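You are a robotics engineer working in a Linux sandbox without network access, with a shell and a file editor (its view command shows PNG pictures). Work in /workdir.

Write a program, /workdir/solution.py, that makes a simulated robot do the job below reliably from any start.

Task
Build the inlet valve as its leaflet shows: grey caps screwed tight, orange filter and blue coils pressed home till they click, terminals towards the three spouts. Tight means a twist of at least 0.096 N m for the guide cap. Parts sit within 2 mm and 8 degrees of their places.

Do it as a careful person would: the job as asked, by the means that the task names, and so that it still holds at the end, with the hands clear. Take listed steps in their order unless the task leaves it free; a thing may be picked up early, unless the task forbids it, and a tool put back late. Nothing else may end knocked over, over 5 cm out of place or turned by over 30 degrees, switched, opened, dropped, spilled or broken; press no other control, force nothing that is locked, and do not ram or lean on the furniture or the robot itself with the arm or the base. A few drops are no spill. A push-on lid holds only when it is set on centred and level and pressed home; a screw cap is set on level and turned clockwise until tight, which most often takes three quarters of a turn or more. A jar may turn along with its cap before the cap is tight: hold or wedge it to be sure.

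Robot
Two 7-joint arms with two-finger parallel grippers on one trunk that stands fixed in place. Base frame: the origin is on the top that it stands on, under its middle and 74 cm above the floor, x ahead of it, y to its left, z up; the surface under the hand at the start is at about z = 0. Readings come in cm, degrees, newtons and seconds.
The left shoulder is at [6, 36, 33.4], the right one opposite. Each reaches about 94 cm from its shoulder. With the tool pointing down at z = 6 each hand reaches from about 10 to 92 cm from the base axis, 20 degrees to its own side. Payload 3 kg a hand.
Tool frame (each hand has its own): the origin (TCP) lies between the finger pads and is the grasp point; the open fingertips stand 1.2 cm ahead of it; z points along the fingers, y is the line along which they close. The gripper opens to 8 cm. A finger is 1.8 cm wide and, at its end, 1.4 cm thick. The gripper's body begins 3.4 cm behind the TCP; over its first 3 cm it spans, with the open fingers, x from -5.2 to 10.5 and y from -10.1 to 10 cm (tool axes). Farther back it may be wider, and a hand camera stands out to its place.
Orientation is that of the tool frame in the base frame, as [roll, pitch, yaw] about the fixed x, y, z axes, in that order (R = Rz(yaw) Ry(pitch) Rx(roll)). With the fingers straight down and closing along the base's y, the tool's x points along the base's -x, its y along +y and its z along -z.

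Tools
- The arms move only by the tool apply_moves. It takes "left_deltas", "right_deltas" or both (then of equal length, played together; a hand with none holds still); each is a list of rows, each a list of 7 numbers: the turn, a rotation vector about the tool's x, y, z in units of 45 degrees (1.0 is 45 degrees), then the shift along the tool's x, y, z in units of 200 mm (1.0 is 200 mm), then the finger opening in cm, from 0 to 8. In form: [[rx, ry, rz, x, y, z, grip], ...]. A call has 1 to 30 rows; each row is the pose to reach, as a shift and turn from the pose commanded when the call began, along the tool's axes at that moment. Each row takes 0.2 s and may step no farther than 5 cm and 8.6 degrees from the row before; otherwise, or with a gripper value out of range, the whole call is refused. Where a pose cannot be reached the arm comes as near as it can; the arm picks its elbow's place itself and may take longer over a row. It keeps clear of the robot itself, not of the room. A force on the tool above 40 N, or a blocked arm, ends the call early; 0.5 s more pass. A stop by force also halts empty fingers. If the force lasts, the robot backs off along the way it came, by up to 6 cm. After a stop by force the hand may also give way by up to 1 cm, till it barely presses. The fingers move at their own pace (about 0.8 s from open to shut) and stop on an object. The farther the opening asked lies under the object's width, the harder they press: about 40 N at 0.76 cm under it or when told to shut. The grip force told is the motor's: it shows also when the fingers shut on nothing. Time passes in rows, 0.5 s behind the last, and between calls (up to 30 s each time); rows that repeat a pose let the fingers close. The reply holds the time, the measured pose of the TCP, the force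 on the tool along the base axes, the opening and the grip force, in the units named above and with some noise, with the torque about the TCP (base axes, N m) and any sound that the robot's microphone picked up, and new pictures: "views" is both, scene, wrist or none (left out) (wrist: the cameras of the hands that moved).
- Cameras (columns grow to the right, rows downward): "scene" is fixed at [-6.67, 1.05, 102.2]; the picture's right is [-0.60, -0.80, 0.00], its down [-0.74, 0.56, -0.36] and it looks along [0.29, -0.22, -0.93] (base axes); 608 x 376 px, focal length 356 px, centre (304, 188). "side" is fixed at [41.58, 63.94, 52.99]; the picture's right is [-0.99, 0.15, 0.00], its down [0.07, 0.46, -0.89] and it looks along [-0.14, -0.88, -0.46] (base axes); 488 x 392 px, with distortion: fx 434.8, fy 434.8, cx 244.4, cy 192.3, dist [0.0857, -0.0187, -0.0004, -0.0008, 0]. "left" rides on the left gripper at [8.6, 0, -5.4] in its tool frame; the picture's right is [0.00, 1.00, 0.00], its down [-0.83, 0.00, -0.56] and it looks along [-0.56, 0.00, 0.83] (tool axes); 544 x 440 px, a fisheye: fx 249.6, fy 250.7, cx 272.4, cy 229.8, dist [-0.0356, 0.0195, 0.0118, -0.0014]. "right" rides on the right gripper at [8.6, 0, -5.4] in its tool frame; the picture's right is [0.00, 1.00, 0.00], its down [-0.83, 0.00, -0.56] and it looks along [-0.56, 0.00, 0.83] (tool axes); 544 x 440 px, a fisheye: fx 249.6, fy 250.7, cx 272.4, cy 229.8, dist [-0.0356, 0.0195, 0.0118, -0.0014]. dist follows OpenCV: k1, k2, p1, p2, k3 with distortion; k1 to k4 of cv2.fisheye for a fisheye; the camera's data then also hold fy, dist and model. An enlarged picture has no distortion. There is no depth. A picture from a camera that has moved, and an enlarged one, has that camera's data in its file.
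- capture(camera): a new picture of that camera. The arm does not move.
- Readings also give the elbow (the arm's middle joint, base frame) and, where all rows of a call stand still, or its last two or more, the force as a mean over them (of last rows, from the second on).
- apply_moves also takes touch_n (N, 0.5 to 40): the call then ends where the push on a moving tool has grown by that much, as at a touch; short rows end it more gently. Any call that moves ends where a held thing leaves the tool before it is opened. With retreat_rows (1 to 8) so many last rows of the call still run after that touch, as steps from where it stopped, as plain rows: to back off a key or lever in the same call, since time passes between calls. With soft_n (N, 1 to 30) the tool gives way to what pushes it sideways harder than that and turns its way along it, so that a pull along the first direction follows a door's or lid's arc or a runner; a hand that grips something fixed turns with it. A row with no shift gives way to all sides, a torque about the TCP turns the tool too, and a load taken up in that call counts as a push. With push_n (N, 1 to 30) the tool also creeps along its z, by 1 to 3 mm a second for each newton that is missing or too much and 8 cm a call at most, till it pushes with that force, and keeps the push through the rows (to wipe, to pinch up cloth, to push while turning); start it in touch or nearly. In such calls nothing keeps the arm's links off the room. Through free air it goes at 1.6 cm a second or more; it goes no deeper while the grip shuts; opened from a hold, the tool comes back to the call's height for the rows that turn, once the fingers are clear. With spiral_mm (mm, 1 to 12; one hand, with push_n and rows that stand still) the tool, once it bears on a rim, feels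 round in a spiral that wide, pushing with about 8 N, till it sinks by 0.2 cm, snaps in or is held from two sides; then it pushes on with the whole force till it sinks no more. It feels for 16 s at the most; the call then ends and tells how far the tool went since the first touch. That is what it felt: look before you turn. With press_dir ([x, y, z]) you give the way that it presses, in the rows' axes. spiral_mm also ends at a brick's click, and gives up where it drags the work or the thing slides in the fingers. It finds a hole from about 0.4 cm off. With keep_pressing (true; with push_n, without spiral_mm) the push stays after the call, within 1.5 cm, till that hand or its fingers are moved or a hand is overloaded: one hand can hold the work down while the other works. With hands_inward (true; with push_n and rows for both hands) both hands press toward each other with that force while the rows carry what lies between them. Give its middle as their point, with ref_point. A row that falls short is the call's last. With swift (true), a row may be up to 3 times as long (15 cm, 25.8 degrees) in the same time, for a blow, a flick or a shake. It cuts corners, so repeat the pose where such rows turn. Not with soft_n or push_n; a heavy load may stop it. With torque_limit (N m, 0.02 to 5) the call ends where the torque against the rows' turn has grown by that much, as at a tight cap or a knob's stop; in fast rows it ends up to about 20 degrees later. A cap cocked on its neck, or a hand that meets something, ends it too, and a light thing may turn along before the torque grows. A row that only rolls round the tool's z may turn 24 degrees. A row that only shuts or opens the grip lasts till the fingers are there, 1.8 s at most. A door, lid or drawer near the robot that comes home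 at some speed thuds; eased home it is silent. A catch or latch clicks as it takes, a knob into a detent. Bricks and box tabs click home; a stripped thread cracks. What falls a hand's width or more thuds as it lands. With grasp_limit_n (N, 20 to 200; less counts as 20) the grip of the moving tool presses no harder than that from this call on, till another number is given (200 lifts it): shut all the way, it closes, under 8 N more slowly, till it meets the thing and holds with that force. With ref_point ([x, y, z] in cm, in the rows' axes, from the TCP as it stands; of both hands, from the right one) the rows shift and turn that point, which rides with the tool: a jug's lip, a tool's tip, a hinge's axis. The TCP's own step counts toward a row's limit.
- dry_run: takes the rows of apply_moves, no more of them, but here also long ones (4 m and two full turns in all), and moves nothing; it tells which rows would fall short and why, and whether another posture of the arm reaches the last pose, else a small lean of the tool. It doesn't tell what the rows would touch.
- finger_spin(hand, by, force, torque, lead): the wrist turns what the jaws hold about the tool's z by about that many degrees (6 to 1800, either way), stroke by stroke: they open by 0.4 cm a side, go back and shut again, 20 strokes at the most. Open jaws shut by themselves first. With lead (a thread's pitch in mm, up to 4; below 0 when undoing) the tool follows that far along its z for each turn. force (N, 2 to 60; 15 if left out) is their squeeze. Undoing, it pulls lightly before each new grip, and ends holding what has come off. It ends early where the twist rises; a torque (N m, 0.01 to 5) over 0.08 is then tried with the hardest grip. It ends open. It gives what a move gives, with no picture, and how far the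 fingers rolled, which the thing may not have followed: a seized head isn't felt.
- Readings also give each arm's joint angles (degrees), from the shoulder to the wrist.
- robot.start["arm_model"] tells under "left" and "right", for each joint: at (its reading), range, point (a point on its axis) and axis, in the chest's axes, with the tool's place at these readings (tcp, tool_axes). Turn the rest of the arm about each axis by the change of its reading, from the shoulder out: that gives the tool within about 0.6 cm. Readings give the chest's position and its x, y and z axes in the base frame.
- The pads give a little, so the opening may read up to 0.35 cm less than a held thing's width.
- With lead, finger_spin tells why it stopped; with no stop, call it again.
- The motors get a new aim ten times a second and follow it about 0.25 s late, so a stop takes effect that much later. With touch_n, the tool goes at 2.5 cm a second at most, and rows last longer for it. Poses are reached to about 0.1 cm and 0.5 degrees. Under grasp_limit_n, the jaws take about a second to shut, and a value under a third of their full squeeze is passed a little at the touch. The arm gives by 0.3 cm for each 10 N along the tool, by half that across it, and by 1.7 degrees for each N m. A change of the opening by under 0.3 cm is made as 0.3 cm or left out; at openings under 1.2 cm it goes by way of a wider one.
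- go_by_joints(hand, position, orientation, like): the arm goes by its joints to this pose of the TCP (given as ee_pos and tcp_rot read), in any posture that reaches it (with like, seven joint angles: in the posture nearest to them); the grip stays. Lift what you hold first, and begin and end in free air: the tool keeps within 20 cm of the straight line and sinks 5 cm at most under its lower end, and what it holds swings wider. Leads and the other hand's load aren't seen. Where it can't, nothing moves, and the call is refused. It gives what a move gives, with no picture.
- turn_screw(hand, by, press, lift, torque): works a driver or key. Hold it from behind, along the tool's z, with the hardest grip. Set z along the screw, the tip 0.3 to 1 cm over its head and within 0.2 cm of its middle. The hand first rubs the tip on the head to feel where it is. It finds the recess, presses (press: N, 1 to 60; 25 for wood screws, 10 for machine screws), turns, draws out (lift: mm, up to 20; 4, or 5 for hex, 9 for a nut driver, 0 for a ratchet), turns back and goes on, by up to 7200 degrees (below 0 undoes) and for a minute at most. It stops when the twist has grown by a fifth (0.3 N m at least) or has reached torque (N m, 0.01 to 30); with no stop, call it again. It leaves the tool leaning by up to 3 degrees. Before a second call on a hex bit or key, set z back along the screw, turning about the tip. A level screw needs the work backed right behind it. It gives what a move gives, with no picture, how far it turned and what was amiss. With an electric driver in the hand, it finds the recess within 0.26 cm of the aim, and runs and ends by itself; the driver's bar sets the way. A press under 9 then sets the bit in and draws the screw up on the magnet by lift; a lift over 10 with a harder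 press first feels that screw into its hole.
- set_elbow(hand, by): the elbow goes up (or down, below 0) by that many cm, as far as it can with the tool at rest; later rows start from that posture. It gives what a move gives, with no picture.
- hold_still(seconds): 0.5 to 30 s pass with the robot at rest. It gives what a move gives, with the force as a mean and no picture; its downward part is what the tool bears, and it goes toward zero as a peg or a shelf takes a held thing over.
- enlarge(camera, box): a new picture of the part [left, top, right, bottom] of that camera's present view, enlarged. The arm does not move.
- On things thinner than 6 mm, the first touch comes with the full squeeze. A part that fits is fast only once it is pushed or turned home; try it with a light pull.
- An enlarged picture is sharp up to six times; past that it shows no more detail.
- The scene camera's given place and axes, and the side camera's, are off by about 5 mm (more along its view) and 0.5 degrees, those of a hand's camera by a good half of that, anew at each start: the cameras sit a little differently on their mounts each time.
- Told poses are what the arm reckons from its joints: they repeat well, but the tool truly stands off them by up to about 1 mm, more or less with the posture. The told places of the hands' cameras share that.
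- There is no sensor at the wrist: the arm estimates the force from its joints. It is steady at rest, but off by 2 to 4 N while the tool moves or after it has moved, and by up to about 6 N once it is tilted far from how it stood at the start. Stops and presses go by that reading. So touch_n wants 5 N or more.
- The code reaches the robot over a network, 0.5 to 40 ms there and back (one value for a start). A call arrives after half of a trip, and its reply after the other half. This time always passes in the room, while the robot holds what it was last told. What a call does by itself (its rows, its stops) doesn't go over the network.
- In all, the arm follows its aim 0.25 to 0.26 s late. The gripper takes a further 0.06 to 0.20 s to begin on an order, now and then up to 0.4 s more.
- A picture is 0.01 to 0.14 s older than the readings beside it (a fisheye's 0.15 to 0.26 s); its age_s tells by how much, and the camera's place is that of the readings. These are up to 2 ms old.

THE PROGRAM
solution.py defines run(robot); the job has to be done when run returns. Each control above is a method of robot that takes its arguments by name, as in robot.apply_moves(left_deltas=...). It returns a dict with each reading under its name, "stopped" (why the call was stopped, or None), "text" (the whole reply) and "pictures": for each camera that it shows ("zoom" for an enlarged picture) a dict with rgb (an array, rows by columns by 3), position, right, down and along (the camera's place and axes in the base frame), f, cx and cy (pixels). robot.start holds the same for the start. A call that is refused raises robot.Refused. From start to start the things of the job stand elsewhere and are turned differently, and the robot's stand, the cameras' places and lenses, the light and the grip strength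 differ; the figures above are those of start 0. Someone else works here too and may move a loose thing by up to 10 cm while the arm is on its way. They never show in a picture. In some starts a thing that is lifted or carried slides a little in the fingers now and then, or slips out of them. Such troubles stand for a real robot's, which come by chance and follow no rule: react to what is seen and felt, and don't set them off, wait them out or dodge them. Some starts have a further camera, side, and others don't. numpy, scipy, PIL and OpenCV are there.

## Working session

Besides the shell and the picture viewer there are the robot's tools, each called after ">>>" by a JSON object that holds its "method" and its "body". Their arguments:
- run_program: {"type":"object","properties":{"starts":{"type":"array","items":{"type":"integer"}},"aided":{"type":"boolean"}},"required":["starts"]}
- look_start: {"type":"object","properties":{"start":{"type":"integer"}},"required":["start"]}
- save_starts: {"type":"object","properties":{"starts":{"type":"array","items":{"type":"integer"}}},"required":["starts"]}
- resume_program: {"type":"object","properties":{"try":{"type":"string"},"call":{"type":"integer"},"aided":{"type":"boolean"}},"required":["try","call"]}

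Start 0 reads:
time_s: 0.0
left_ee_pos: [58.59, 10.27, 25.93]
left_tcp_rot: [-179.9, 0.1, 180.0]
left_force: [0.0, 0.0, 0.0]
left_wrist_torque: [0.0, 0.0, 0.0]
left_opening: 7.99
left_gripper_force: 0.1
left_joint angles: [21.9, 10.7, 4.4, 115.9, -1.0, 53.3, 26.7]
left_elbow: [18.7, 30.2, 62.9]
right_ee_pos: [55.32, -34.94, 28.79]
right_tcp_rot: [-180.0, 0.0, 180.0]
right_force: [0.0, 0.0, 0.0]
right_wrist_torque: [0.0, 0.0, 0.0]
right_opening: 7.99
right_gripper_force: 0.1
right_joint angles: [0.8, -6.2, 0.4, 132.8, 0.0, 53.4, 1.2]
right_elbow: [10.8, -35.9, 65.7]
chest position: [0.01, -0.0, 33.41]
chest axes: [[1.0, 0.0, 0.0], [0.0, 1.0, 0.0], [0.0, 0.0, 1.0]]
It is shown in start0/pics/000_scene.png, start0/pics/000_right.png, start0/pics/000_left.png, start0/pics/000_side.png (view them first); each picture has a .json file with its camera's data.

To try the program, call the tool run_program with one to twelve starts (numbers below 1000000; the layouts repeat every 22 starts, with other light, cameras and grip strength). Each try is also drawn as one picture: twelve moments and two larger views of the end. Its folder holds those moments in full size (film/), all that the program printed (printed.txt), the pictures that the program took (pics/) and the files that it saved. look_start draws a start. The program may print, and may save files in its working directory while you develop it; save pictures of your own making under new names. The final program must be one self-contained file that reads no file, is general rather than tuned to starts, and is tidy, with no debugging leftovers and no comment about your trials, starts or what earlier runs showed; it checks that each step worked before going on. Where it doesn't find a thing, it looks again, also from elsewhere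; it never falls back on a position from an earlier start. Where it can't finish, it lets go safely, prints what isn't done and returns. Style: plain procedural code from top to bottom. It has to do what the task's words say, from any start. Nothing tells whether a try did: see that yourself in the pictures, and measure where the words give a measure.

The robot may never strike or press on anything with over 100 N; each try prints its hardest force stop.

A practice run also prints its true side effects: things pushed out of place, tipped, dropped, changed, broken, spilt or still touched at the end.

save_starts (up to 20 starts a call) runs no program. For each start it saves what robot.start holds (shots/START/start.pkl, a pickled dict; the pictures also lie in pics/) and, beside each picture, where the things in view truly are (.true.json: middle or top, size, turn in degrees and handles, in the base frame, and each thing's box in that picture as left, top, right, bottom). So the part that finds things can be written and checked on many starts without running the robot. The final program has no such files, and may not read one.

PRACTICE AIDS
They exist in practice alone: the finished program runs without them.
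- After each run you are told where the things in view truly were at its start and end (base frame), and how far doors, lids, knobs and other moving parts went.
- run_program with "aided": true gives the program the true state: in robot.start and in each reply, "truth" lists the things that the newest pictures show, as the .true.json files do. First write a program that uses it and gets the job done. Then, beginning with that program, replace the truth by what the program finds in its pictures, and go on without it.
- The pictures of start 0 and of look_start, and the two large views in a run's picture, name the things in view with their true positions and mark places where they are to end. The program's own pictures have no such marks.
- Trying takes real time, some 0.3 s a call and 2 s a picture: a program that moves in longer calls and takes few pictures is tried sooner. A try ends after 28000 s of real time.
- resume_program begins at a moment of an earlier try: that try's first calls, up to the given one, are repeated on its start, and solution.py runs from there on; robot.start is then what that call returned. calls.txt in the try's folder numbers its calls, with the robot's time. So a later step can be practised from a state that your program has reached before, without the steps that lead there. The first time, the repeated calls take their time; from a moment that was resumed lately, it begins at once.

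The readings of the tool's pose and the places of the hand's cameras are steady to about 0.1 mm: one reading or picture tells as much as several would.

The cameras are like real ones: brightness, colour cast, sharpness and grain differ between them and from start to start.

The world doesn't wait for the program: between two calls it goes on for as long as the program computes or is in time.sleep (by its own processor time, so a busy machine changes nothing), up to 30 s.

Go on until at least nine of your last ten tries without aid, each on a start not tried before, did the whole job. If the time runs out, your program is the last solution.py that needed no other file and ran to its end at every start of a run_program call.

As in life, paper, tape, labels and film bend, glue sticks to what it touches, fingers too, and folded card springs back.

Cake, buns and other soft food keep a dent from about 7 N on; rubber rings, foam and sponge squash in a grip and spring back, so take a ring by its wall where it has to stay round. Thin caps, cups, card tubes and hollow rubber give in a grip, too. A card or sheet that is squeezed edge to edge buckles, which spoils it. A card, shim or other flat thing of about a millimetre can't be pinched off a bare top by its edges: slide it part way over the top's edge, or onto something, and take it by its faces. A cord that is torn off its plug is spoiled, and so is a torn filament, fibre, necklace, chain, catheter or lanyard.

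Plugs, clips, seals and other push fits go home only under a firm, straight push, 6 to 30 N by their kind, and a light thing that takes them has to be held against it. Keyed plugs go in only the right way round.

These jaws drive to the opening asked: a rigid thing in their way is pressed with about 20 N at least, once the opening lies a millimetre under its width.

```bash
cd /workdir; ls -laR . | head -50; cat start0/pics/*.json; nproc; free -g; python3 -c "import cv2, scipy, numpy; print(cv2.__version__, scipy.__version__, numpy.__version__)"
```

```text
.:
total 16
drwxr-xr-x  4 agent agent 4096 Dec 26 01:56 .
drwxr-xr-x 22 root  root  4096 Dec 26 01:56 ..
drwxr-xr-x  2 agent agent 4096 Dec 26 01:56 pics
drwxr-xr-x  3 agent agent 4096 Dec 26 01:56 start0

./pics:
total 8
drwxr-xr-x 2 agent agent 4096 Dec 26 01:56 .
drwxr-xr-x 4 agent agent 4096 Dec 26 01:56 ..

./start0:
total 12
drwxr-xr-x 3 agent agent 4096 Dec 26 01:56 .
drwxr-xr-x 4 agent agent 4096 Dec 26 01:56 ..
drwxr-xr-x 2 agent agent 4096 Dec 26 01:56 pics

./start0/pics:
total 1324
drwxr-xr-x 2 agent agent   4096 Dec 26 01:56 .
drwxr-xr-x 3 agent agent   4096 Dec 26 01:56 ..
-rw-r--r-- 1 agent agent    266 Jan  1  1970 000_left.json
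-rw-r--r-- 1 agent agent 340035 Jan  1  1970 000_left.png
-rw-r--r-- 1 agent agent    268 Jan  1  1970 000_right.json
-rw-r--r-- 1 agent agent 313693 Jan  1  1970 000_right.png
-rw-r--r-- 1 agent agent    195 Jan  1  1970 000_scene.json
-rw-r--r-- 1 agent agent 356239 Jan  1  1970 000_scene.png
-rw-r--r-- 1 agent agent    273 Jan  1  1970 000_side.json
-rw-r--r-- 1 agent agent 312926 Jan  1  1970 000_side.png
{"position": [50.03, 10.27, 31.49], "right": [0.0, 1.0, -0.0012], "down": [0.8261, 0.0007, 0.5636], "along": [0.5636, -0.001, -0.8261], "f": 249.6, "cx": 272.4, "cy": 229.8, "fy": 250.7, "dist": [-0.0356, 0.0195, 0.0118, -0.0014], "model": "fisheye", "age_s": 0.192}{"position": [46.83, -34.97, 34.17], "right": [-0.0007, 1.0, 0.0002], "down": [0.8264, 0.0004, 0.563], "along": [0.563, 0.0006, -0.8264], "f": 249.6, "cx": 272.4, "cy": 229.8, "fy": 250.7, "dist": [-0.0356, 0.0195, 0.0118, -0.0014], "model": "fisheye", "age_s": 0.189}{"position": [-6.67, 1.05, 102.2], "right": [-0.6029, -0.7978, 0.0], "down": [-0.7442, 0.5623, -0.3606], "along": [0.2877, -0.2174, -0.9327], "f": 356.0, "cx": 304.0, "cy": 188.0, "age_s": 0.021}{"position": [41.58, 63.94, 52.99], "right": [-0.988, 0.1541, 0.0], "down": [0.0712, 0.4563, -0.887], "along": [-0.1367, -0.8764, -0.4618], "f": 434.8, "cx": 244.4, "cy": 192.3, "fy": 434.8, "dist": [0.0857, -0.0187, -0.0004, -0.0008, 0], "model": "radial", "age_s": 0.031}2
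               total        used        free      shared  buff/cache   available
Mem:               3           0           3           0           0           3
Swap:              0           0           0
4.12.0 1.16.1 2.3.5
```

View /workdir/start0/pics/000_scene.png

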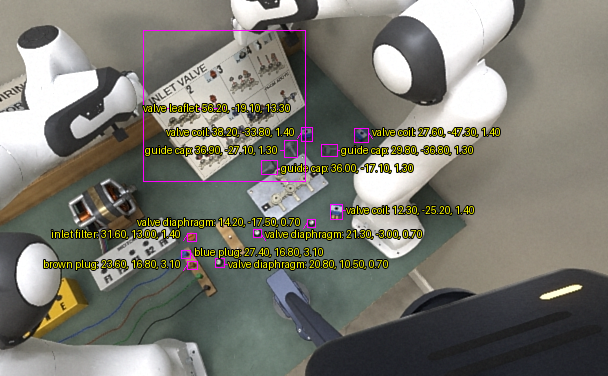

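View /workdir/start0/pics/000_right.png

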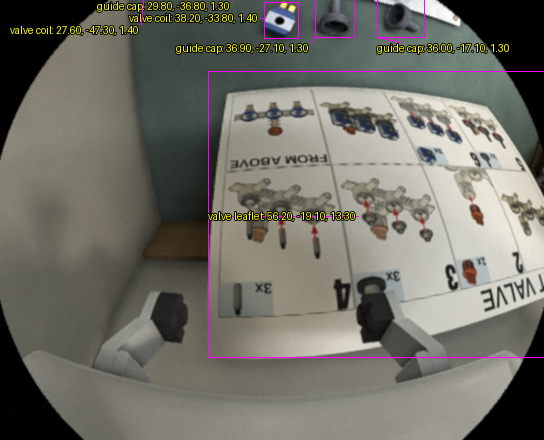

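View /workdir/start0/pics/000_left.png

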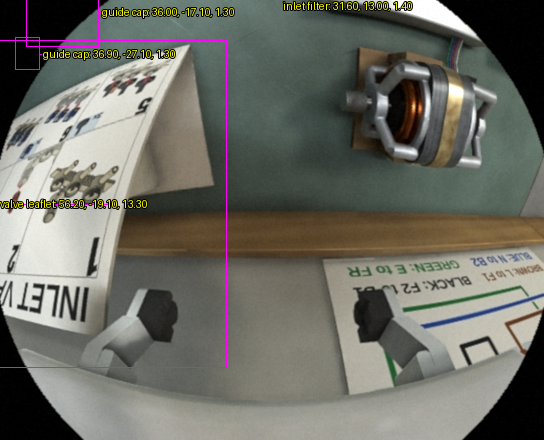

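View /workdir/start0/pics/000_side.png

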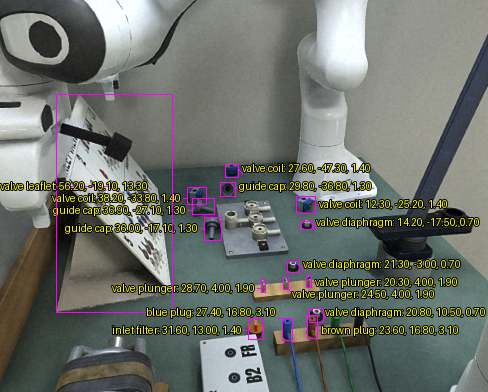

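>>> {"method": "save_starts", "body": {"starts": [0,1,2,3,4,5,6,7,8,9,10,11,12,13,14,15,16,17,18,19]}}

```text
shots/0: start.pkl, pics/000_scene.true.json, pics/000_right.true.json, pics/000_left.true.json, pics/000_side.true.json
shots/1: start.pkl, pics/000_scene.true.json, pics/000_right.true.json, pics/000_left.true.json, pics/000_side.true.json
shots/2: start.pkl, pics/000_scene.true.json, pics/000_right.true.json, pics/000_left.true.json, pics/000_side.true.json
shots/3: start.pkl, pics/000_scene.true.json, pics/000_right.true.json, pics/000_left.true.json, pics/000_side.true.json
shots/4: start.pkl, pics/000_scene.true.json, pics/000_right.true.json, pics/000_left.true.json, pics/000_side.true.json
shots/5: start.pkl, pics/000_scene.true.json, pics/000_right.true.json, pics/000_left.true.json, pics/000_side.true.json
shots/6: start.pkl, pics/000_scene.true.json, pics/000_right.true.json, pics/000_left.true.json, pics/000_side.true.json
shots/7: start.pkl, pics/000_scene.true.json, pics/000_right.true.json, pics/000_left.true.json, pics/000_side.true.json
shots/8: start.pkl, pics/000_scene.true.json, pics/000_right.true.json, pics/000_left.true.json, pics/000_side.true.json
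shots/9: start.pkl, pics/000_scene.true.json, pics/000_right.true.json, pics/000_left.true.json, pics/000_side.true.json
shots/10: start.pkl, pics/000_scene.true.json, pics/000_right.true.json, pics/000_left.true.json, pics/000_side.true.json
shots/11: start.pkl, pics/000_scene.true.json, pics/000_right.true.json, pics/000_left.true.json, pics/000_side.true.json
shots/12: start.pkl, pics/000_scene.true.json, pics/000_right.true.json, pics/000_left.true.json, pics/000_side.true.json
shots/13: start.pkl, pics/000_scene.true.json, pics/000_right.true.json, pics/000_left.true.json, pics/000_side.true.json
shots/14: start.pkl, pics/000_scene.true.json, pics/000_right.true.json, pics/000_left.true.json, pics/000_side.true.json
shots/15: start.pkl, pics/000_scene.true.json, pics/000_right.true.json, pics/000_left.true.json, pics/000_side.true.json
shots/16: start.pkl, pics/000_scene.true.json, pics/000_right.true.json, pics/000_left.true.json, pics/000_side.true.json
shots/17: start.pkl, pics/000_scene.true.json, pics/000_right.true.json, pics/000_left.true.json, pics/000_side.true.json
shots/18: start.pkl, pics/000_scene.true.json, pics/000_right.true.json, pics/000_left.true.json, pics/000_side.true.json
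shots/19: start.pkl, pics/000_scene.true.json, pics/000_right.true.json, pics/000_left.true.json, pics/000_side.true.json
```

>>> {"method": "save_starts", "body": {"starts": [20,21,22,23,24,25,26,27,28,29,30,31,32,33,34,35,36,37,38,39]}}

```text
shots/20: start.pkl, pics/000_scene.true.json, pics/000_right.true.json, pics/000_left.true.json, pics/000_side.true.json
shots/21: start.pkl, pics/000_scene.true.json, pics/000_right.true.json, pics/000_left.true.json, pics/000_side.true.json
shots/22: start.pkl, pics/000_scene.true.json, pics/000_right.true.json, pics/000_left.true.json, pics/000_side.true.json
shots/23: start.pkl, pics/000_scene.true.json, pics/000_right.true.json, pics/000_left.true.json, pics/000_side.true.json
shots/24: start.pkl, pics/000_scene.true.json, pics/000_right.true.json, pics/000_left.true.json, pics/000_side.true.json
shots/25: start.pkl, pics/000_scene.true.json, pics/000_right.true.json, pics/000_left.true.json, pics/000_side.true.json
shots/26: start.pkl, pics/000_scene.true.json, pics/000_right.true.json, pics/000_left.true.json, pics/000_side.true.json
shots/27: start.pkl, pics/000_scene.true.json, pics/000_right.true.json, pics/000_left.true.json, pics/000_side.true.json
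shots/28: start.pkl, pics/000_scene.true.json, pics/000_right.true.json, pics/000_left.true.json, pics/000_side.true.json
shots/29: start.pkl, pics/000_scene.true.json, pics/000_right.true.json, pics/000_left.true.json, pics/000_side.true.json
shots/30: start.pkl, pics/000_scene.true.json, pics/000_right.true.json, pics/000_left.true.json, pics/000_side.true.json
shots/31: start.pkl, pics/000_scene.true.json, pics/000_right.true.json, pics/000_left.true.json, pics/000_side.true.json
shots/32: start.pkl, pics/000_scene.true.json, pics/000_right.true.json, pics/000_left.true.json, pics/000_side.true.json
shots/33: start.pkl, pics/000_scene.true.json, pics/000_right.true.json, pics/000_left.true.json, pics/000_side.true.json
shots/34: start.pkl, pics/000_scene.true.json, pics/000_right.true.json, pics/000_left.true.json, pics/000_side.true.json
shots/35: start.pkl, pics/000_scene.true.json, pics/000_right.true.json, pics/000_left.true.json, pics/000_side.true.json
shots/36: start.pkl, pics/000_scene.true.json, pics/000_right.true.json, pics/000_left.true.json, pics/000_side.true.json
shots/37: start.pkl, pics/000_scene.true.json, pics/000_right.true.json, pics/000_left.true.json, pics/000_side.true.json
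shots/38: start.pkl, pics/000_scene.true.json, pics/000_right.true.json, pics/000_left.true.json, pics/000_side.true.json
shots/39: start.pkl, pics/000_scene.true.json, pics/000_right.true.json, pics/000_left.true.json, pics/000_side.true.json
```

```bash
cd /workdir; ls shots/0 shots/0/pics; for c in scene side right; do python3 -c "
import json
d=json.load(open('shots/0/pics/000_$c.true.json'))
print(type(d))
for t in (d if isinstance(d,list) else d.items()): print(t)
"; done; python3 -c "
import pickle
d=pickle.load(open('shots/0/start.pkl','rb'))
for k,v in d.items():
    if k=='pictures':
        for c,p in v.items(): print(c,{a:(b if a!='rgb' else b.shape) for a,b in p.items()})
    else: print(k,repr(v))
"
```

```text
shots/0:
pics
start.pkl

shots/0/pics:
000_left.json
000_left.png
000_left.true.json
000_right.json
000_right.png
000_right.true.json
000_scene.json
000_scene.png
000_scene.true.json
000_side.json
000_side.png
000_side.true.json
<class 'dict'>
('time_s', 0.0)
('things', [{'name': 'valve diaphragm', 'centre': [20.8, 10.5, 0.7], 'size': [2.4, 2.4, 1.3], 'yaw': 129.0, 'tilt': 0, 'foot_top_z': [0.0, 1.3], 'box': [215, 258, 224, 267]}, {'name': 'valve plunger', 'centre': [20.3, 4.0, 1.9], 'size': [0.7, 0.7, 3.2], 'yaw': 90.0, 'tilt': 0, 'foot_top_z': [0.3, 3.5]}, {'name': 'valve diaphragm', 'centre': [14.2, -17.5, 0.7], 'size': [2.4, 2.4, 1.3], 'yaw': -150.0, 'tilt': 0, 'foot_top_z': [0.0, 1.3], 'box': [307, 219, 315, 227]}, {'name': 'valve plunger', 'centre': [24.5, 4.0, 1.9], 'size': [0.7, 0.7, 3.2], 'yaw': 90.0, 'tilt': 0, 'foot_top_z': [0.3, 3.5]}, {'name': 'valve diaphragm', 'centre': [21.3, -3.0, 0.7], 'size': [2.4, 2.4, 1.3], 'yaw': -49.0, 'tilt': 0, 'foot_top_z': [0.0, 1.3], 'box': [253, 229, 261, 237]}, {'name': 'valve plunger', 'centre': [28.7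, 4.0, 1.9], 'size': [0.7, 0.7, 3.2], 'yaw': 90.0, 'tilt': 0, 'foot_top_z': [0.3, 3.5]}, {'name': 'guide cap', 'centre': [36.0, -17.1, 1.3], 'size': [3.7, 3.7, 4.7], 'yaw': 77.0, 'tilt': 111, 'foot_top_z': [-1.3, 4.0], 'box': [261, 160, 277, 174]}, {'name': 'valve coil', 'centre': [38.2, -33.8, 1.4], 'size': [3.2, 4.2, 2.8], 'yaw': -114.0, 'tilt': 0, 'foot_top_z': [0.0, 2.8], 'box': [301, 127, 312, 141]}, {'name': 'guide cap', 'centre': [29.8, -36.8, 1.3], 'size': [3.7, 3.7, 4.7], 'yaw': -108.0, 'tilt': 111, 'foot_top_z': [-1.2, 3.9], 'box': [321, 144, 337, 156]}, {'name': 'valve coil', 'centre': [12.3, -25.2, 1.4], 'size': [3.2, 4.2, 2.8], 'yaw': -136.0, 'tilt': 0, 'foot_top_z': [0.0, 2.8], 'box': [330, 204, 342, 219]}, {'name': 'guide cap', 'centre': [36.9, -27.1, 1.3], 'size': [3.7, 3.7, 4.7], 'yaw': 175.0, 'tilt': 111, 'foot_top_z': [-1.2, 3.9], 'box': [284, 140, 297, 157]}, {'name': 'valve coil', 'centre': [27.6, -47.3, 1.4], 'size': [3.2, 4.2, 2.8], 'yaw': -175.0, 'tilt': 0, 'foot_top_z': [0.0, 2.8], 'box': [354, 128, 368, 142]}, {'name': 'inlet filter', 'centre': [31.6, 13.0, 1.4], 'size': [2.4, 2.4, 2.8], 'yaw': -97.0, 'tilt': 0, 'foot_top_z': [0.0, 2.8], 'box': [187, 233, 196, 241]}, {'name': 'valve leaflet', 'centre': [56.2, -19.1, 13.3], 'size': [42.0, 19.3, 26.5], 'yaw': -85.0, 'tilt': 0, 'foot_top_z': [0.0, 26.5], 'box': [143, 30, 305, 181]}, {'name': 'blue plug', 'centre': [27.4, 16.8, 3.1], 'size': [2.2, 1.3, 4.9], 'yaw': 90.0, 'tilt': 0, 'foot_top_z': [0.6, 5.5], 'box': [181, 250, 190, 258]}, {'name': 'brown plug', 'centre': [23.6, 16.8, 3.1], 'size': [2.2, 1.3, 4.9], 'yaw': 90.0, 'tilt': 0, 'foot_top_z': [0.6, 5.5], 'box': [187, 261, 197, 269]}])
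<class 'dict'>
('time_s', 0.0)
('things', [{'name': 'valve diaphragm', 'centre': [20.8, 10.5, 0.7], 'size': [2.4, 2.4, 1.3], 'yaw': 129.0, 'tilt': 0, 'foot_top_z': [0.0, 1.3], 'box': [309, 308, 323, 322]}, {'name': 'valve plunger', 'centre': [20.3, 4.0, 1.9], 'size': [0.7, 0.7, 3.2], 'yaw': 90.0, 'tilt': 0, 'foot_top_z': [0.3, 3.5], 'box': [306, 275, 311, 287]}, {'name': 'valve diaphragm', 'centre': [14.2, -17.5, 0.7], 'size': [2.4, 2.4, 1.3], 'yaw': -150.0, 'tilt': 0, 'foot_top_z': [0.0, 1.3], 'box': [301, 221, 312, 229]}, {'name': 'valve plunger', 'centre': [24.5, 4.0, 1.9], 'size': [0.7, 0.7, 3.2], 'yaw': 90.0, 'tilt': 0, 'foot_top_z': [0.3, 3.5], 'box': [283, 277, 288, 289]}, {'name': 'valve diaphragm', 'centre': [21.3, -3.0, 0.7], 'size': [2.4, 2.4, 1.3], 'yaw': -49.0, 'tilt': 0, 'foot_top_z': [0.0, 1.3], 'box': [287, 261, 299, 272]}, {'name': 'valve plunger', 'centre': [28.7, 4.0, 1.9], 'size': [0.7, 0.7, 3.2], 'yaw': 90.0, 'tilt': 0, 'foot_top_z': [0.3, 3.5], 'box': [261, 279, 265, 292]}, {'name': 'guide cap', 'centre': [36.0, -17.1, 1.3], 'size': [3.7, 3.7, 4.7], 'yaw': 77.0, 'tilt': 111, 'foot_top_z': [-1.3, 4.0], 'box': [204, 217, 221, 240]}, {'name': 'valve coil', 'centre': [38.2, -33.8, 1.4], 'size': [3.2, 4.2, 2.8], 'yaw': -114.0, 'tilt': 0, 'foot_top_z': [0.0, 2.8], 'box': [187, 187, 206, 204]}, {'name': 'guide cap', 'centre': [29.8, -36.8, 1.3], 'size': [3.7, 3.7, 4.7], 'yaw': -108.0, 'tilt': 111, 'foot_top_z': [-1.2, 3.9], 'box': [220, 182, 235, 196]}, {'name': 'valve coil', 'centre': [12.3, -25.2, 1.4], 'size': [3.2, 4.2, 2.8], 'yaw': -136.0, 'tilt': 0, 'foot_top_z': [0.0, 2.8], 'box': [296, 196, 315, 213]}, {'name': 'guide cap', 'centre': [36.9, -27.1, 1.3], 'size': [3.7, 3.7, 4.7], 'yaw': 175.0, 'tilt': 111, 'foot_top_z': [-1.2, 3.9], 'box': [192, 198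, 214, 214]}, {'name': 'valve coil', 'centre': [27.6, -47.3, 1.4], 'size': [3.2, 4.2, 2.8], 'yaw': -175.0, 'tilt': 0, 'foot_top_z': [0.0, 2.8], 'box': [225, 164, 238, 177]}, {'name': 'inlet filter', 'centre': [31.6, 13.0, 1.4], 'size': [2.4, 2.4, 2.8], 'yaw': -97.0, 'tilt': 0, 'foot_top_z': [0.0, 2.8], 'box': [248, 319, 263, 339]}, {'name': 'valve leaflet', 'centre': [56.2, -19.1, 13.3], 'size': [42.0, 19.3, 26.5], 'yaw': -85.0, 'tilt': 0, 'foot_top_z': [0.0, 26.5], 'box': [56, 94, 172, 312]}, {'name': 'blue plug', 'centre': [27.4, 16.8, 3.1], 'size': [2.2, 1.3, 4.9], 'yaw': 90.0, 'tilt': 0, 'foot_top_z': [0.6, 5.5], 'box': [282, 318, 292, 340]}, {'name': 'brown plug', 'centre': [23.6, 16.8, 3.1], 'size': [2.2, 1.3, 4.9], 'yaw': 90.0, 'tilt': 0, 'foot_top_z': [0.6, 5.5], 'box': [307, 315, 317, 338]}])
<class 'dict'>
('time_s', 0.0)
('things', [{'name': 'valve diaphragm', 'centre': [20.8, 10.5, 0.7], 'size': [2.4, 2.4, 1.3], 'yaw': 129.0, 'tilt': 0, 'foot_top_z': [0.0, 1.3]}, {'name': 'valve plunger', 'centre': [20.3, 4.0, 1.9], 'size': [0.7, 0.7, 3.2], 'yaw': 90.0, 'tilt': 0, 'foot_top_z': [0.3, 3.5]}, {'name': 'valve diaphragm', 'centre': [14.2, -17.5, 0.7], 'size': [2.4, 2.4, 1.3], 'yaw': -150.0, 'tilt': 0, 'foot_top_z': [0.0, 1.3]}, {'name': 'valve plunger', 'centre': [24.5, 4.0, 1.9], 'size': [0.7, 0.7, 3.2], 'yaw': 90.0, 'tilt': 0, 'foot_top_z': [0.3, 3.5]}, {'name': 'valve diaphragm', 'centre': [21.3, -3.0, 0.7], 'size': [2.4, 2.4, 1.3], 'yaw': -49.0, 'tilt': 0, 'foot_top_z': [0.0, 1.3]}, {'name': 'valve plunger', 'centre': [28.7, 4.0, 1.9], 'size': [0.7, 0.7, 3.2], 'yaw': 90.0, 'tilt': 0, 'foot_top_z': [0.3, 3.5]}, {'name': 'guide cap', 'centre': [36.0, -17.1, 1.3], 'size': [3.7, 3.7, 4.7], 'yaw': 77.0, 'tilt': 111, 'foot_top_z': [-1.3, 4.0], 'box': [377, -3, 424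, 37]}, {'name': 'valve coil', 'centre': [38.2, -33.8, 1.4], 'size': [3.2, 4.2, 2.8], 'yaw': -114.0, 'tilt': 0, 'foot_top_z': [0.0, 2.8], 'box': [264, 2, 298, 38]}, {'name': 'guide cap', 'centre': [29.8, -36.8, 1.3], 'size': [3.7, 3.7, 4.7], 'yaw': -108.0, 'tilt': 111, 'foot_top_z': [-1.2, 3.9], 'box': [236, -53, 281, -22]}, {'name': 'valve coil', 'centre': [12.3, -25.2, 1.4], 'size': [3.2, 4.2, 2.8], 'yaw': -136.0, 'tilt': 0, 'foot_top_z': [0.0, 2.8]}, {'name': 'guide cap', 'centre': [36.9, -27.1, 1.3], 'size': [3.7, 3.7, 4.7], 'yaw': 175.0, 'tilt': 111, 'foot_top_z': [-1.2, 3.9], 'box': [315, -4, 354, 37]}, {'name': 'valve coil', 'centre': [27.6, -47.3, 1.4], 'size': [3.2, 4.2, 2.8], 'yaw': -175.0, 'tilt': 0, 'foot_top_z': [0.0, 2.8], 'box': [145, -50, 192, -20]}, {'name': 'inlet filter', 'centre': [31.6, 13.0, 1.4], 'size': [2.4, 2.4, 2.8], 'yaw': -97.0, 'tilt': 0, 'foot_top_z': [0.0, 2.8]}, {'name': 'valve leaflet', 'centre': [56.2, -19.1, 13.3], 'size': [42.0, 19.3, 26.5], 'yaw': -85.0, 'tilt': 0, 'foot_top_z': [0.0, 26.5], 'box': [208, 71, 552, 357]}, {'name': 'blue plug', 'centre': [27.4, 16.8, 3.1], 'size': [2.2, 1.3, 4.9], 'yaw': 90.0, 'tilt': 0, 'foot_top_z': [0.6, 5.5]}, {'name': 'brown plug', 'centre': [23.6, 16.8, 3.1], 'size': [2.2, 1.3, 4.9], 'yaw': 90.0, 'tilt': 0, 'foot_top_z': [0.6, 5.5]}])
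stopped None
text 'time_s: 0.0\nleft_ee_pos: [58.59, 10.27, 25.93]\nleft_tcp_rot: [-179.9, 0.1, 180.0]\nleft_force: [0.0, 0.0, 0.0]\nleft_wrist_torque: [0.0, 0.0, 0.0]\nleft_opening: 7.99\nleft_gripper_force: 0.1\nleft_joint angles: [21.9, 10.7, 4.4, 115.9, -1.0, 53.3, 26.7]\nleft_elbow: [18.7, 30.2, 62.9]\nright_ee_pos: [55.32, -34.94, 28.79]\nright_tcp_rot: [-180.0, 0.0, 180.0]\nright_force: [0.0, 0.0, 0.0]\nright_wrist_torque: [0.0, 0.0, 0.0]\nright_opening: 7.99\nright_gripper_force: 0.1\nright_joint angles: [0.8, -6.2, 0.4, 132.8, 0.0, 53.4, 1.2]\nright_elbow: [10.8, -35.9, 65.7]\nchest position: [0.01, -0.0, 33.41]\nchest axes: [[1.0, 0.0, 0.0], [0.0, 1.0, 0.0], [0.0, 0.0, 1.0]]'
time_s 0.0
left_ee_pos [58.59, 10.27, 25.93]
left_tcp_rot [-179.9, 0.1, 180.0]
left_force [0.0, 0.0, 0.0]
left_wrist_torque [0.0, 0.0, 0.0]
left_opening 7.99
left_gripper_force 0.1
left_joint angles [21.9, 10.7, 4.4, 115.9, -1.0, 53.3, 26.7]
left_elbow [18.7, 30.2, 62.9]
right_ee_pos [55.32, -34.94, 28.79]
right_tcp_rot [-180.0, 0.0, 180.0]
right_force [0.0, 0.0, 0.0]
right_wrist_torque [0.0, 0.0, 0.0]
right_opening 7.99
right_gripper_force 0.1
right_joint angles [0.8, -6.2, 0.4, 132.8, 0.0, 53.4, 1.2]
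right_elbow [10.8, -35.9, 65.7]
chest position [0.01, -0.0, 33.41]
chest axes [[1.0, 0.0, 0.0], [0.0, 1.0, 0.0], [0.0, 0.0, 1.0]]
scene {'position': array([ -6.67,   1.05, 102.2 ]), 'right': array([-0.6029, -0.7978,  0.    ]), 'down': array([-0.7442,  0.5623, -0.3606]), 'along': array([ 0.2877, -0.2174, -0.9327]), 'f': 356.0, 'cx': 304.0, 'cy': 188.0, 'age_s': 0.021, 'rgb': (376, 608, 3)}
right {'position': array([ 46.83, -34.97,  34.17]), 'right': array([-7.e-04,  1.e+00,  2.e-04]), 'down': array([8.264e-01, 4.000e-04, 5.630e-01]), 'along': array([ 5.630e-01,  6.000e-04, -8.264e-01]), 'f': 249.6, 'cx': 272.4, 'cy': 229.8, 'fy': 250.7, 'dist': array([-0.0356,  0.0195,  0.0118, -0.0014]), 'model': 'fisheye', 'age_s': 0.189, 'rgb': (440, 544, 3)}
left {'position': array([50.03, 10.27, 31.49]), 'right': array([ 0.    ,  1.    , -0.0012]), 'down': array([8.261e-01, 7.000e-04, 5.636e-01]), 'along': array([ 0.5636, -0.001 , -0.8261]), 'f': 249.6, 'cx': 272.4, 'cy': 229.8, 'fy': 250.7, 'dist': array([-0.0356,  0.0195,  0.0118, -0.0014]), 'model': 'fisheye', 'age_s': 0.192, 'rgb': (440, 544, 3)}
side {'position': array([41.58, 63.94, 52.99]), 'right': array([-0.988 ,  0.1541,  0.    ]), 'down': array([ 0.0712,  0.4563, -0.887 ]), 'along': array([-0.1367, -0.8764, -0.4618]), 'f': 434.8, 'cx': 244.4, 'cy': 192.3, 'fy': 434.8, 'dist': array([ 0.0857, -0.0187, -0.0004, -0.0008,  0.    ]), 'model': 'radial', 'age_s': 0.031, 'rgb': (392, 488, 3)}
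arm_model {'left': {'at': [21.86, 10.74, 4.39, 115.93, -0.98, 53.26, 26.71], 'range': [[-164.0, 164.0], [-99.0, 99.0], [-164.0, 164.0], [6.0, 174.0], [-164.0, 164.0], [-33.0, 179.0], [-209.0, 119.0]], 'point': [[6.0, 36.0, 0.0], [6.0, 36.0, 0.0], [11.47, 33.81, 31.05], [18.73, 30.21, 29.52], [50.7, 14.25, 13.22], [50.7, 14.25, 13.22], [58.58, 10.27, 2.54]], 'axis': [[0.0, 0.0, -1.0], [0.3723, 0.9281, 0.0], [-0.173, 0.0694, -0.9825], [0.4409, 0.8974, -0.0143], [-0.7164, 0.3615, 0.5967], [0.4501, 0.893, -0.0006], [-0.0013, 0.0013, 1.0]], 'slides': [False, False, False, False, False, False, False], 'tcp': [58.59, 10.26, -7.46], 'tool_axes': [[-1.0, 0.0007, -0.0013], [0.0007, 1.0, -0.0013], [0.0013, -0.0013, -1.0]]}, 'right': {'at': [0.82, -6.25, 0.4, 132.78, 0.05, 53.43, 1.2], 'range': [[-164.0, 164.0], [-99.0, 99.0], [-164.0, 164.0], [6.0, 174.0], [-164.0, 164.0], [-33.0, 179.0], [-209.0, 119.0]], 'point': [[6.0, -36.0, 0.0], [6.0, -36.0, 0.0], [2.56, -36.05, 31.42], [10.76, -35.87, 32.31], [46.52, -35.12, 16.09], [46.52, -35.12, 16.09], [55.33, -34.94, 5.39]], 'axis': [[0.0, 0.0, 1.0], [-0.0143, 0.9999, 0.0], [-0.1088, -0.0016, 0.9941], [-0.0213, 0.9998, -0.0008], [0.8034, 0.0167, -0.5952], [-0.0208, 0.9998, -0.0001], [0.0007, -0.0001, -1.0]], 'slides': [False, False, False, False, False, False, False], 'tcp': [55.33, -34.94, -4.61], 'tool_axes': [[-1.0, 0.0002, -0.0007], [0.0002, 1.0, -0.0001], [0.0007, -0.0001, -1.0]]}}
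```

```bash
cd /workdir; mkdir -p v; cat > mont.py <<'E'
import sys
from PIL import Image, ImageDraw
def mont(files,out,cols=3,scale=1.0,labels=None):
    ims=[Image.open(f).convert('RGB') if isinstance(f,str) else Image.fromarray(f) for f in files]
    ims=[i.resize((int(i.width*scale),int(i.height*scale)),Image.LANCZOS) if scale!=1 else i for i in ims]
    w=max(i.width for i in ims);h=max(i.height for i in ims)
    rows=(len(ims)+cols-1)//cols
    M=Image.new('RGB',(w*cols,h*rows))
    d=ImageDraw.Draw(M)
    for k,i in enumerate(ims):
        M.paste(i,((k%cols)*w,(k//cols)*h))
        l=labels[k] if labels else (files[k][-28:] if isinstance(files[k],str) else str(k))
        d.text(((k%cols)*w+3,(k//cols)*h+3),l,fill=(255,255,0))
    M.save(out)
if __name__=='__main__':
    mont(sys.argv[4:],sys.argv[1],int(sys.argv[2]),float(sys.argv[3]))
E
python3 mont.py v/a.png 3 1 shots/{0,1,2,3,4,5,6,7,8}/pics/000_scene.png
python3 - <<'E'
import json,pickle
for s in range(40):
    d=json.load(open(f'/workdir/shots/{s}/pics/000_scene.true.json'))
    st=pickle.load(open(f'/workdir/shots/{s}/start.pkl','rb'))
    print(s,list(st['pictures'].keys()),st['left_ee_pos'],st['right_ee_pos'],st['chest position'],st['pictures']['scene']['position'])
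    if s<23: print('   ',' '.join(f"{t['name'].split()[-1][:4]}({t['centre'][0]:.0f},{t['centre'][1]:.0f},{t['tilt']})" for t in d['things']))
E
```

```text
0 ['scene', 'right', 'left', 'side'] [58.59, 10.27, 25.93] [55.32, -34.94, 28.79] [0.01, -0.0, 33.41] [ -6.67   1.05 102.2 ]
    diap(21,10,0) plun(20,4,0) diap(14,-18,0) plun(24,4,0) diap(21,-3,0) plun(29,4,0) cap(36,-17,111) coil(38,-34,0) cap(30,-37,111) coil(12,-25,0) cap(37,-27,111) coil(28,-47,0) filt(32,13,0) leaf(56,-19,0) plug(27,17,0) plug(24,17,0)
1 ['scene', 'right', 'left', 'side'] [55.11, -9.79, 34.78] [35.74, -42.0, 28.44] [0.01, 0.01, 33.42] [ 58.11 -41.38 141.03]
    diap(44,-42,0) plun(25,-21,0) diap(17,-17,0) plun(30,-21,0) diap(14,-55,0) plun(34,-21,0) cap(24,-61,111) coil(19,-37,0) cap(50,-70,111) coil(18,-70,0) cap(44,-50,111) coil(37,-69,0) filt(46,-16,0) leaf(62,-35,0) plug(32,-8,0) plug(29,-8,0)
2 ['scene', 'right', 'left', 'side'] [50.78, -7.8, 34.96] [33.56, -41.03, 34.06] [-0.0, -0.02, 33.41] [10.56 -3.39 96.9 ]
    diap(42,-7,0) plun(25,-1,0) diap(47,3,0) plun(30,-1,0) diap(20,-10,0) plun(34,-1,0) cap(37,-48,111) coil(22,-35,0) cap(12,-49,111) coil(33,-41,0) cap(16,-18,111) coil(45,-33,0) filt(46,-16,0) leaf(61,-26,0) plug(32,12,0) plug(29,12,0)
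3 ['scene', 'right', 'left', 'side'] [57.67, -10.92, 32.69] [44.32, -53.68, 36.68] [-0.01, 0.02, 33.4] [ 36.85 -30.17 106.9 ]
    diap(16,-18,0) plun(25,-11,0) diap(41,-10,0) plun(30,-11,0) diap(19,-33,0) plun(34,-11,0) cap(47,-62,111) coil(44,-39,0) cap(43,-28,111) coil(26,-57,0) cap(18,-43,111) coil(44,-52,0) filt(41,-16,0) leaf(61,-32,0) plug(32,2,0) plug(29,2,0)
4 ['scene', 'right', 'left', 'side'] [55.13, -9.74, 32.02] [32.25, -36.24, 35.66] [-0.0, -0.02, 33.41] [ 23.22 -17.47 103.13]
    diap(34,-41,0) plun(25,-1,0) diap(16,-12,0) plun(30,-1,0) diap(49,2,0) plun(34,-1,0) cap(21,-29,111) coil(39,-51,0) cap(22,-52,111) coil(43,-26,0) cap(41,-14,111) coil(23,-39,0) filt(44,6,0) leaf(61,-23,0) plug(32,12,0) plug(29,12,0)
5 ['scene', 'right', 'left', 'side'] [58.51, -4.14, 36.39] [69.4, -35.99, 24.07] [0.01, 0.01, 33.4] [ 47.5  -26.59 143.77]
    diap(11,-20,0) plun(25,-11,0) diap(36,-18,0) plun(30,-11,0) diap(20,-21,0) plun(34,-11,0) cap(28,-47,111) coil(18,-39,0) cap(46,-57,111) coil(21,-63,0) cap(30,-52,111) coil(56,-61,0) filt(36,-52,0) leaf(58,-30,0) plug(32,2,0) plug(29,2,0)
6 ['scene', 'right', 'left', 'side'] [55.44, -7.71, 29.83] [43.88, -50.89, 32.73] [-0.01, 0.01, 33.4] [  4.92  -4.53 105.57]
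    diap(22,-39,0) plun(25,-16,0) diap(42,-49,0) plun(30,-16,0) diap(13,-19,0) plun(34,-16,0) cap(42,-55,111) coil(30,-54,0) cap(44,-31,111) coil(7,-63,0) cap(47,-42,111) coil(27,-67,0) filt(41,-17,0) leaf(62,-41,0) plug(32,-3,0) plug(29,-3,0)
7 ['scene', 'right', 'left', 'side'] [54.99, -10.58, 26.43] [33.77, -46.96, 35.13] [-0.0, 0.0, 33.39] [ 47.56 -28.82 100.06]
    diap(46,-39,0) plun(25,-21,0) diap(41,-26,0) plun(30,-21,0) diap(47,-28,0) plun(34,-21,0) cap(44,-50,111) coil(24,-48,0) cap(16,-56,111) coil(25,-60,0) cap(34,-62,111) coil(17,-45,0) filt(12,-21,0) plug(32,-8,0) plug(29,-8,0) leaf(60,-42,0)
8 ['scene', 'right', 'left', 'side'] [54.04, -7.87, 34.22] [42.67, -47.5, 33.95] [0.01, -0.0, 33.38] [ 40.1  -14.   140.06]
    diap(40,-14,0) plun(25,-21,0) diap(19,-27,0) plun(30,-21,0) diap(23,-32,0) plun(34,-21,0) cap(16,-57,111) coil(18,-44,0) cap(24,-52,95) coil(46,-43,0) cap(42,-35,111) coil(45,-52,0) filt(41,-19,0) leaf(61,-42,0) plug(32,-8,0) plug(29,-8,0)
9 ['scene', 'right', 'left', 'side'] [55.42, -7.79, 31.15] [38.75, -43.49, 36.7] [0.02, -0.0, 33.41] [  3.41 -18.48 105.02]
    diap(21,-15,0) plun(25,-1,0) diap(44,-16,0) plun(30,-1,0) diap(40,-1,0) plun(34,-1,0) cap(30,-9,111) coil(27,-54,0) cap(43,-41,111) coil(14,-22,0) cap(32,-43,111) coil(18,-35,0) filt(18,-4,0) leaf(61,-14,0) plug(32,12,0) plug(29,12,0)
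10 ['scene', 'right', 'left', 'side'] [54.94, -10.7, 27.9] [6.67, -66.84, 28.18] [0.01, -0.02, 33.39] [ 40.1  -43.63 107.42]
    diap(41,-21,0) plun(25,-21,0) diap(21,-44,0) plun(30,-21,0) diap(12,-48,0) plun(34,-21,0) cap(9,-59,111) coil(23,-56,0) cap(45,-44,111) coil(31,-28,0) cap(42,-63,111) coil(26,-64,0) filt(21,-27,0) plug(32,-8,0) plug(29,-8,0) plug(25,-8,0)
11 ['scene', 'right', 'left', 'side'] [55.71, -5.59, 26.84] [69.45, -36.02, 26.83] [-0.0, -0.02, 33.37] [ 33.04  -4.84 100.89]
    diap(40,-5,0) plun(25,-1,0) diap(24,-39,0) plun(30,-1,0) diap(19,-7,0) plun(34,-1,0) cap(28,-49,111) coil(18,-34,0) cap(44,-20,111) coil(18,-26,0) cap(53,-46,111) coil(42,-41,0) filt(47,-27,0) leaf(60,-18,0) plug(32,12,0) plug(29,12,0)
12 ['scene', 'right', 'left', 'side'] [57.8, -0.02, 25.98] [40.44, -42.05, 26.16] [0.0, -0.02, 33.41] [ -1.15  -8.81 105.24]
    diap(16,6,0) plun(25,-1,0) diap(16,-24,0) plun(30,-1,0) diap(29,-10,0) plun(34,-1,0) cap(41,-19,111) coil(24,-47,0) cap(20,-13,111) coil(42,-43,0) cap(43,-27,111) coil(45,-52,0) filt(22,-20,0) leaf(60,-25,0) plug(32,12,0) plug(29,12,0)
13 ['scene', 'right', 'left', 'side'] [55.86, -4.34, 35.39] [31.27, -46.43, 34.51] [0.0, 0.01, 33.39] [  4.7   -4.47 104.06]
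    diap(22,-32,0) plun(25,-1,0) diap(16,-16,0) plun(30,-1,0) diap(28,7,0) plun(34,-1,0) cap(8,-24,111) coil(18,-51,0) cap(17,-42,111) coil(46,-36,0) cap(40,-47,111) coil(25,-40,0) filt(21,-24,0) leaf(61,-28,0) plug(32,12,0) plug(29,12,0)
14 ['scene', 'right', 'left', 'side'] [62.86, -4.32, 27.25] [31.46, -48.09, 31.3] [-0.01, 0.0, 33.4] [  0.83  -7.17 101.3 ]
    diap(43,-26,0) plun(25,-1,0) diap(22,-17,0) plun(30,-1,0) diap(24,-31,0) plun(34,-1,0) cap(41,-50,111) coil(19,-55,0) cap(46,-41,111) coil(17,-26,0) cap(35,-40,111) coil(28,-49,0) filt(16,-4,0) leaf(62,-26,0) plug(32,12,0) plug(29,12,0)
15 ['scene', 'right', 'left', 'side'] [55.64, -0.79, 33.29] [46.5, -48.51, 31.93] [0.0, 0.01, 33.39] [ 14.5   -4.6  108.12]
    diap(44,-24,0) plun(25,-21,0) diap(20,-14,0) plun(30,-21,0) diap(36,-26,0) plun(34,-21,0) cap(14,-51,111) coil(43,-46,0) cap(43,-59,111) coil(23,-70,0) cap(20,-37,111) coil(44,-33,0) filt(21,-26,0) leaf(61,-53,0) plug(32,-8,0) plug(29,-8,0)
16 ['scene', 'right', 'left', 'side'] [67.19, -0.86, 26.55] [37.72, -41.92, 29.65] [-0.0, 0.01, 33.42] [  0.97 -61.87 108.83]
    diap(32,-27,0) plun(25,-21,0) diap(43,-43,0) plun(30,-21,0) diap(39,-29,0) plun(34,-21,0) cap(44,-69,111) coil(31,-67,0) cap(45,-50,111) coil(16,-52,0) cap(18,-38,111) coil(35,-60,0) filt(44,-22,0) leaf(60,-38,0) plug(32,-8,0) plug(29,-8,0)
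17 ['scene', 'right', 'left', 'side'] [60.59, 2.46, 29.62] [40.8, -38.34, 31.14] [0.0, -0.01, 33.39] [ 1.58  1.22 99.45]
    diap(39,-13,0) plun(20,4,0) diap(34,10,0) plun(24,4,0) diap(18,-34,0) plun(29,4,0) cap(18,-10,111) coil(24,-38,0) cap(37,-46,111) coil(46,-42,0) cap(32,-38,111) coil(6,-15,0) filt(25,-1,0) leaf(55,-14,0) plug(27,17,0)
18 ['scene', 'right', 'left', 'side'] [62.69, -3.28, 28.11] [38.83, -48.61, 26.92] [-0.01, 0.01, 33.4] [  6.31  -5.6  100.68]
    diap(18,-20,0) plun(25,-1,0) diap(43,3,0) plun(30,-1,0) diap(26,-10,0) plun(34,-1,0) cap(25,-45,111) coil(20,-27,0) cap(40,-52,111) coil(36,-44,0) cap(44,-44,111) coil(24,-53,0) filt(52,1,0) leaf(61,-24,0) plug(32,12,0) plug(29,12,0)
19 ['scene', 'right', 'left', 'side'] [48.45, -1.04, 34.77] [35.61, -44.5, 36.69] [-0.01, -0.02, 33.4] [ 43.99 -14.59 101.89]
    diap(43,-6,0) plun(25,-1,0) diap(16,-4,0) plun(30,-1,0) diap(42,6,0) plun(34,-1,0) cap(35,-57,111) coil(28,-44,0) cap(19,-29,111) coil(46,-25,0) cap(36,-5,111) coil(22,-52,0) filt(18,-14,0) leaf(61,-23,0) plug(32,12,0) plug(29,12,0)
20 ['scene', 'right', 'left', 'side'] [65.66, 2.13, 27.53] [42.18, -46.34, 29.53] [0.01, -0.0, 33.39] [  6.11  -1.16 108.73]
    diap(16,6,0) plun(25,-1,0) diap(33,-6,0) plun(30,-1,0) diap(22,-18,0) plun(34,-1,0) cap(43,-25,111) coil(42,-44,0) cap(35,-55,111) coil(16,-25,0) cap(19,-48,111) coil(28,-43,0) filt(44,-5,0) leaf(59,-33,0) plug(32,12,0) plug(29,12,0)
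21 ['scene', 'right', 'left', 'side'] [55.8, -4.31, 29.58] [36.36, -32.12, 33.33] [0.02, -0.01, 33.38] [-0.66 -6.14 94.41]
    diap(40,13,0) plun(20,4,0) diap(21,-3,0) plun(24,4,0) diap(12,-16,0) plun(29,4,0) cap(39,-9,111) coil(26,-34,0) cap(21,-42,111) coil(29,-41,0) cap(40,-18,111) coil(20,-34,0) filt(40,-27,0) leaf(55,-22,0) plug(27,17,0)
22 ['scene', 'right', 'left', 'side'] [57.39, 10.82, 33.19] [55.51, -41.24, 26.73] [0.01, 0.01, 33.38] [  1.81   2.31 106.26]
    diap(21,10,0) plun(20,4,0) diap(14,-18,0) plun(24,4,0) diap(21,-3,0) plun(29,4,0) cap(36,-17,111) coil(38,-34,0) cap(30,-37,111) coil(12,-25,0) cap(37,-27,111) coil(28,-47,0) filt(32,13,0) leaf(56,-19,0) plug(27,17,0)
23 ['scene', 'right', 'left', 'side'] [59.53, -1.46, 35.5] [6.69, -66.77, 30.68] [0.01, -0.0, 33.4] [ 43.39 -44.08 113.41]
24 ['scene', 'right', 'left', 'side'] [60.33, -8.5, 31.63] [42.1, -47.37, 26.46] [-0.0, -0.0, 33.4] [ 6.13 -7.29 97.05]
25 ['scene', 'right', 'left', 'side'] [47.6, -9.37, 36.7] [45.16, -49.74, 31.89] [-0.01, -0.01, 33.39] [  8.96  -9.16 101.33]
26 ['scene', 'right', 'left', 'side'] [61.09, -3.85, 26.72] [32.03, -48.06, 36.67] [0.01, -0.0, 33.4] [ 12.64 -10.96 100.79]
27 ['scene', 'right', 'left', 'side'] [53.1, -0.77, 30.92] [69.47, -36.0, 30.89] [0.01, 0.01, 33.43] [ 27.24  -6.89 105.99]
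28 ['scene', 'right', 'left', 'side'] [50.9, -7.54, 36.32] [41.36, -42.56, 35.76] [-0.02, -0.01, 33.39] [  4.01 -45.62 146.83]
29 ['scene', 'right', 'left', 'side'] [55.56, -7.12, 30.22] [43.05, -49.71, 26.83] [-0.01, -0.01, 33.39] [16.49 12.81 89.04]
30 ['scene', 'right', 'left', 'side'] [52.38, -4.12, 31.63] [45.92, -52.21, 32.72] [-0.02, -0.02, 33.41] [ 36.43 -11.02 103.73]
31 ['scene', 'right', 'left', 'side'] [55.19, -9.42, 31.41] [35.07, -48.64, 35.12] [0.01, -0.01, 33.4] [  8.84 -20.23 106.29]
32 ['scene', 'right', 'left', 'side'] [57.83, -10.83, 28.62] [6.64, -66.78, 32.92] [0.0, 0.0, 33.38] [  7.55 -31.45 109.87]
33 ['scene', 'right', 'left', 'side'] [52.07, -3.07, 27.75] [69.44, -36.01, 27.7] [-0.01, -0.0, 33.4] [ 32.02 -12.5  102.7 ]
34 ['scene', 'right', 'left', 'side'] [55.78, -4.87, 33.21] [30.68, -46.83, 33.81] [0.0, -0.02, 33.41] [ -6.38 -15.05 103.92]
35 ['scene', 'right', 'left', 'side'] [59.64, -2.38, 30.71] [42.05, -47.3, 32.22] [0.0, 0.01, 33.41] [  5.01 -12.5  106.15]
36 ['scene', 'right', 'left', 'side'] [59.58, -8.83, 26.09] [33.48, -35.11, 33.79] [-0.01, 0.01, 33.4] [35.12 -0.21 98.5 ]
37 ['scene', 'right', 'left', 'side'] [63.25, -4.79, 27.96] [38.24, -55.24, 29.61] [0.02, -0.0, 33.4] [ 41.26   4.17 141.11]
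38 ['scene', 'right', 'left', 'side'] [47.73, -8.85, 36.69] [45.84, -49.06, 30.89] [-0.01, -0.01, 33.39] [ -1.82 -62.92 102.87]
39 ['scene', 'right', 'left', 'side'] [48.38, -3.08, 27.49] [37.77, -42.29, 26.64] [-0.01, -0.01, 33.4] [  4.76  -7.58 103.47]
```

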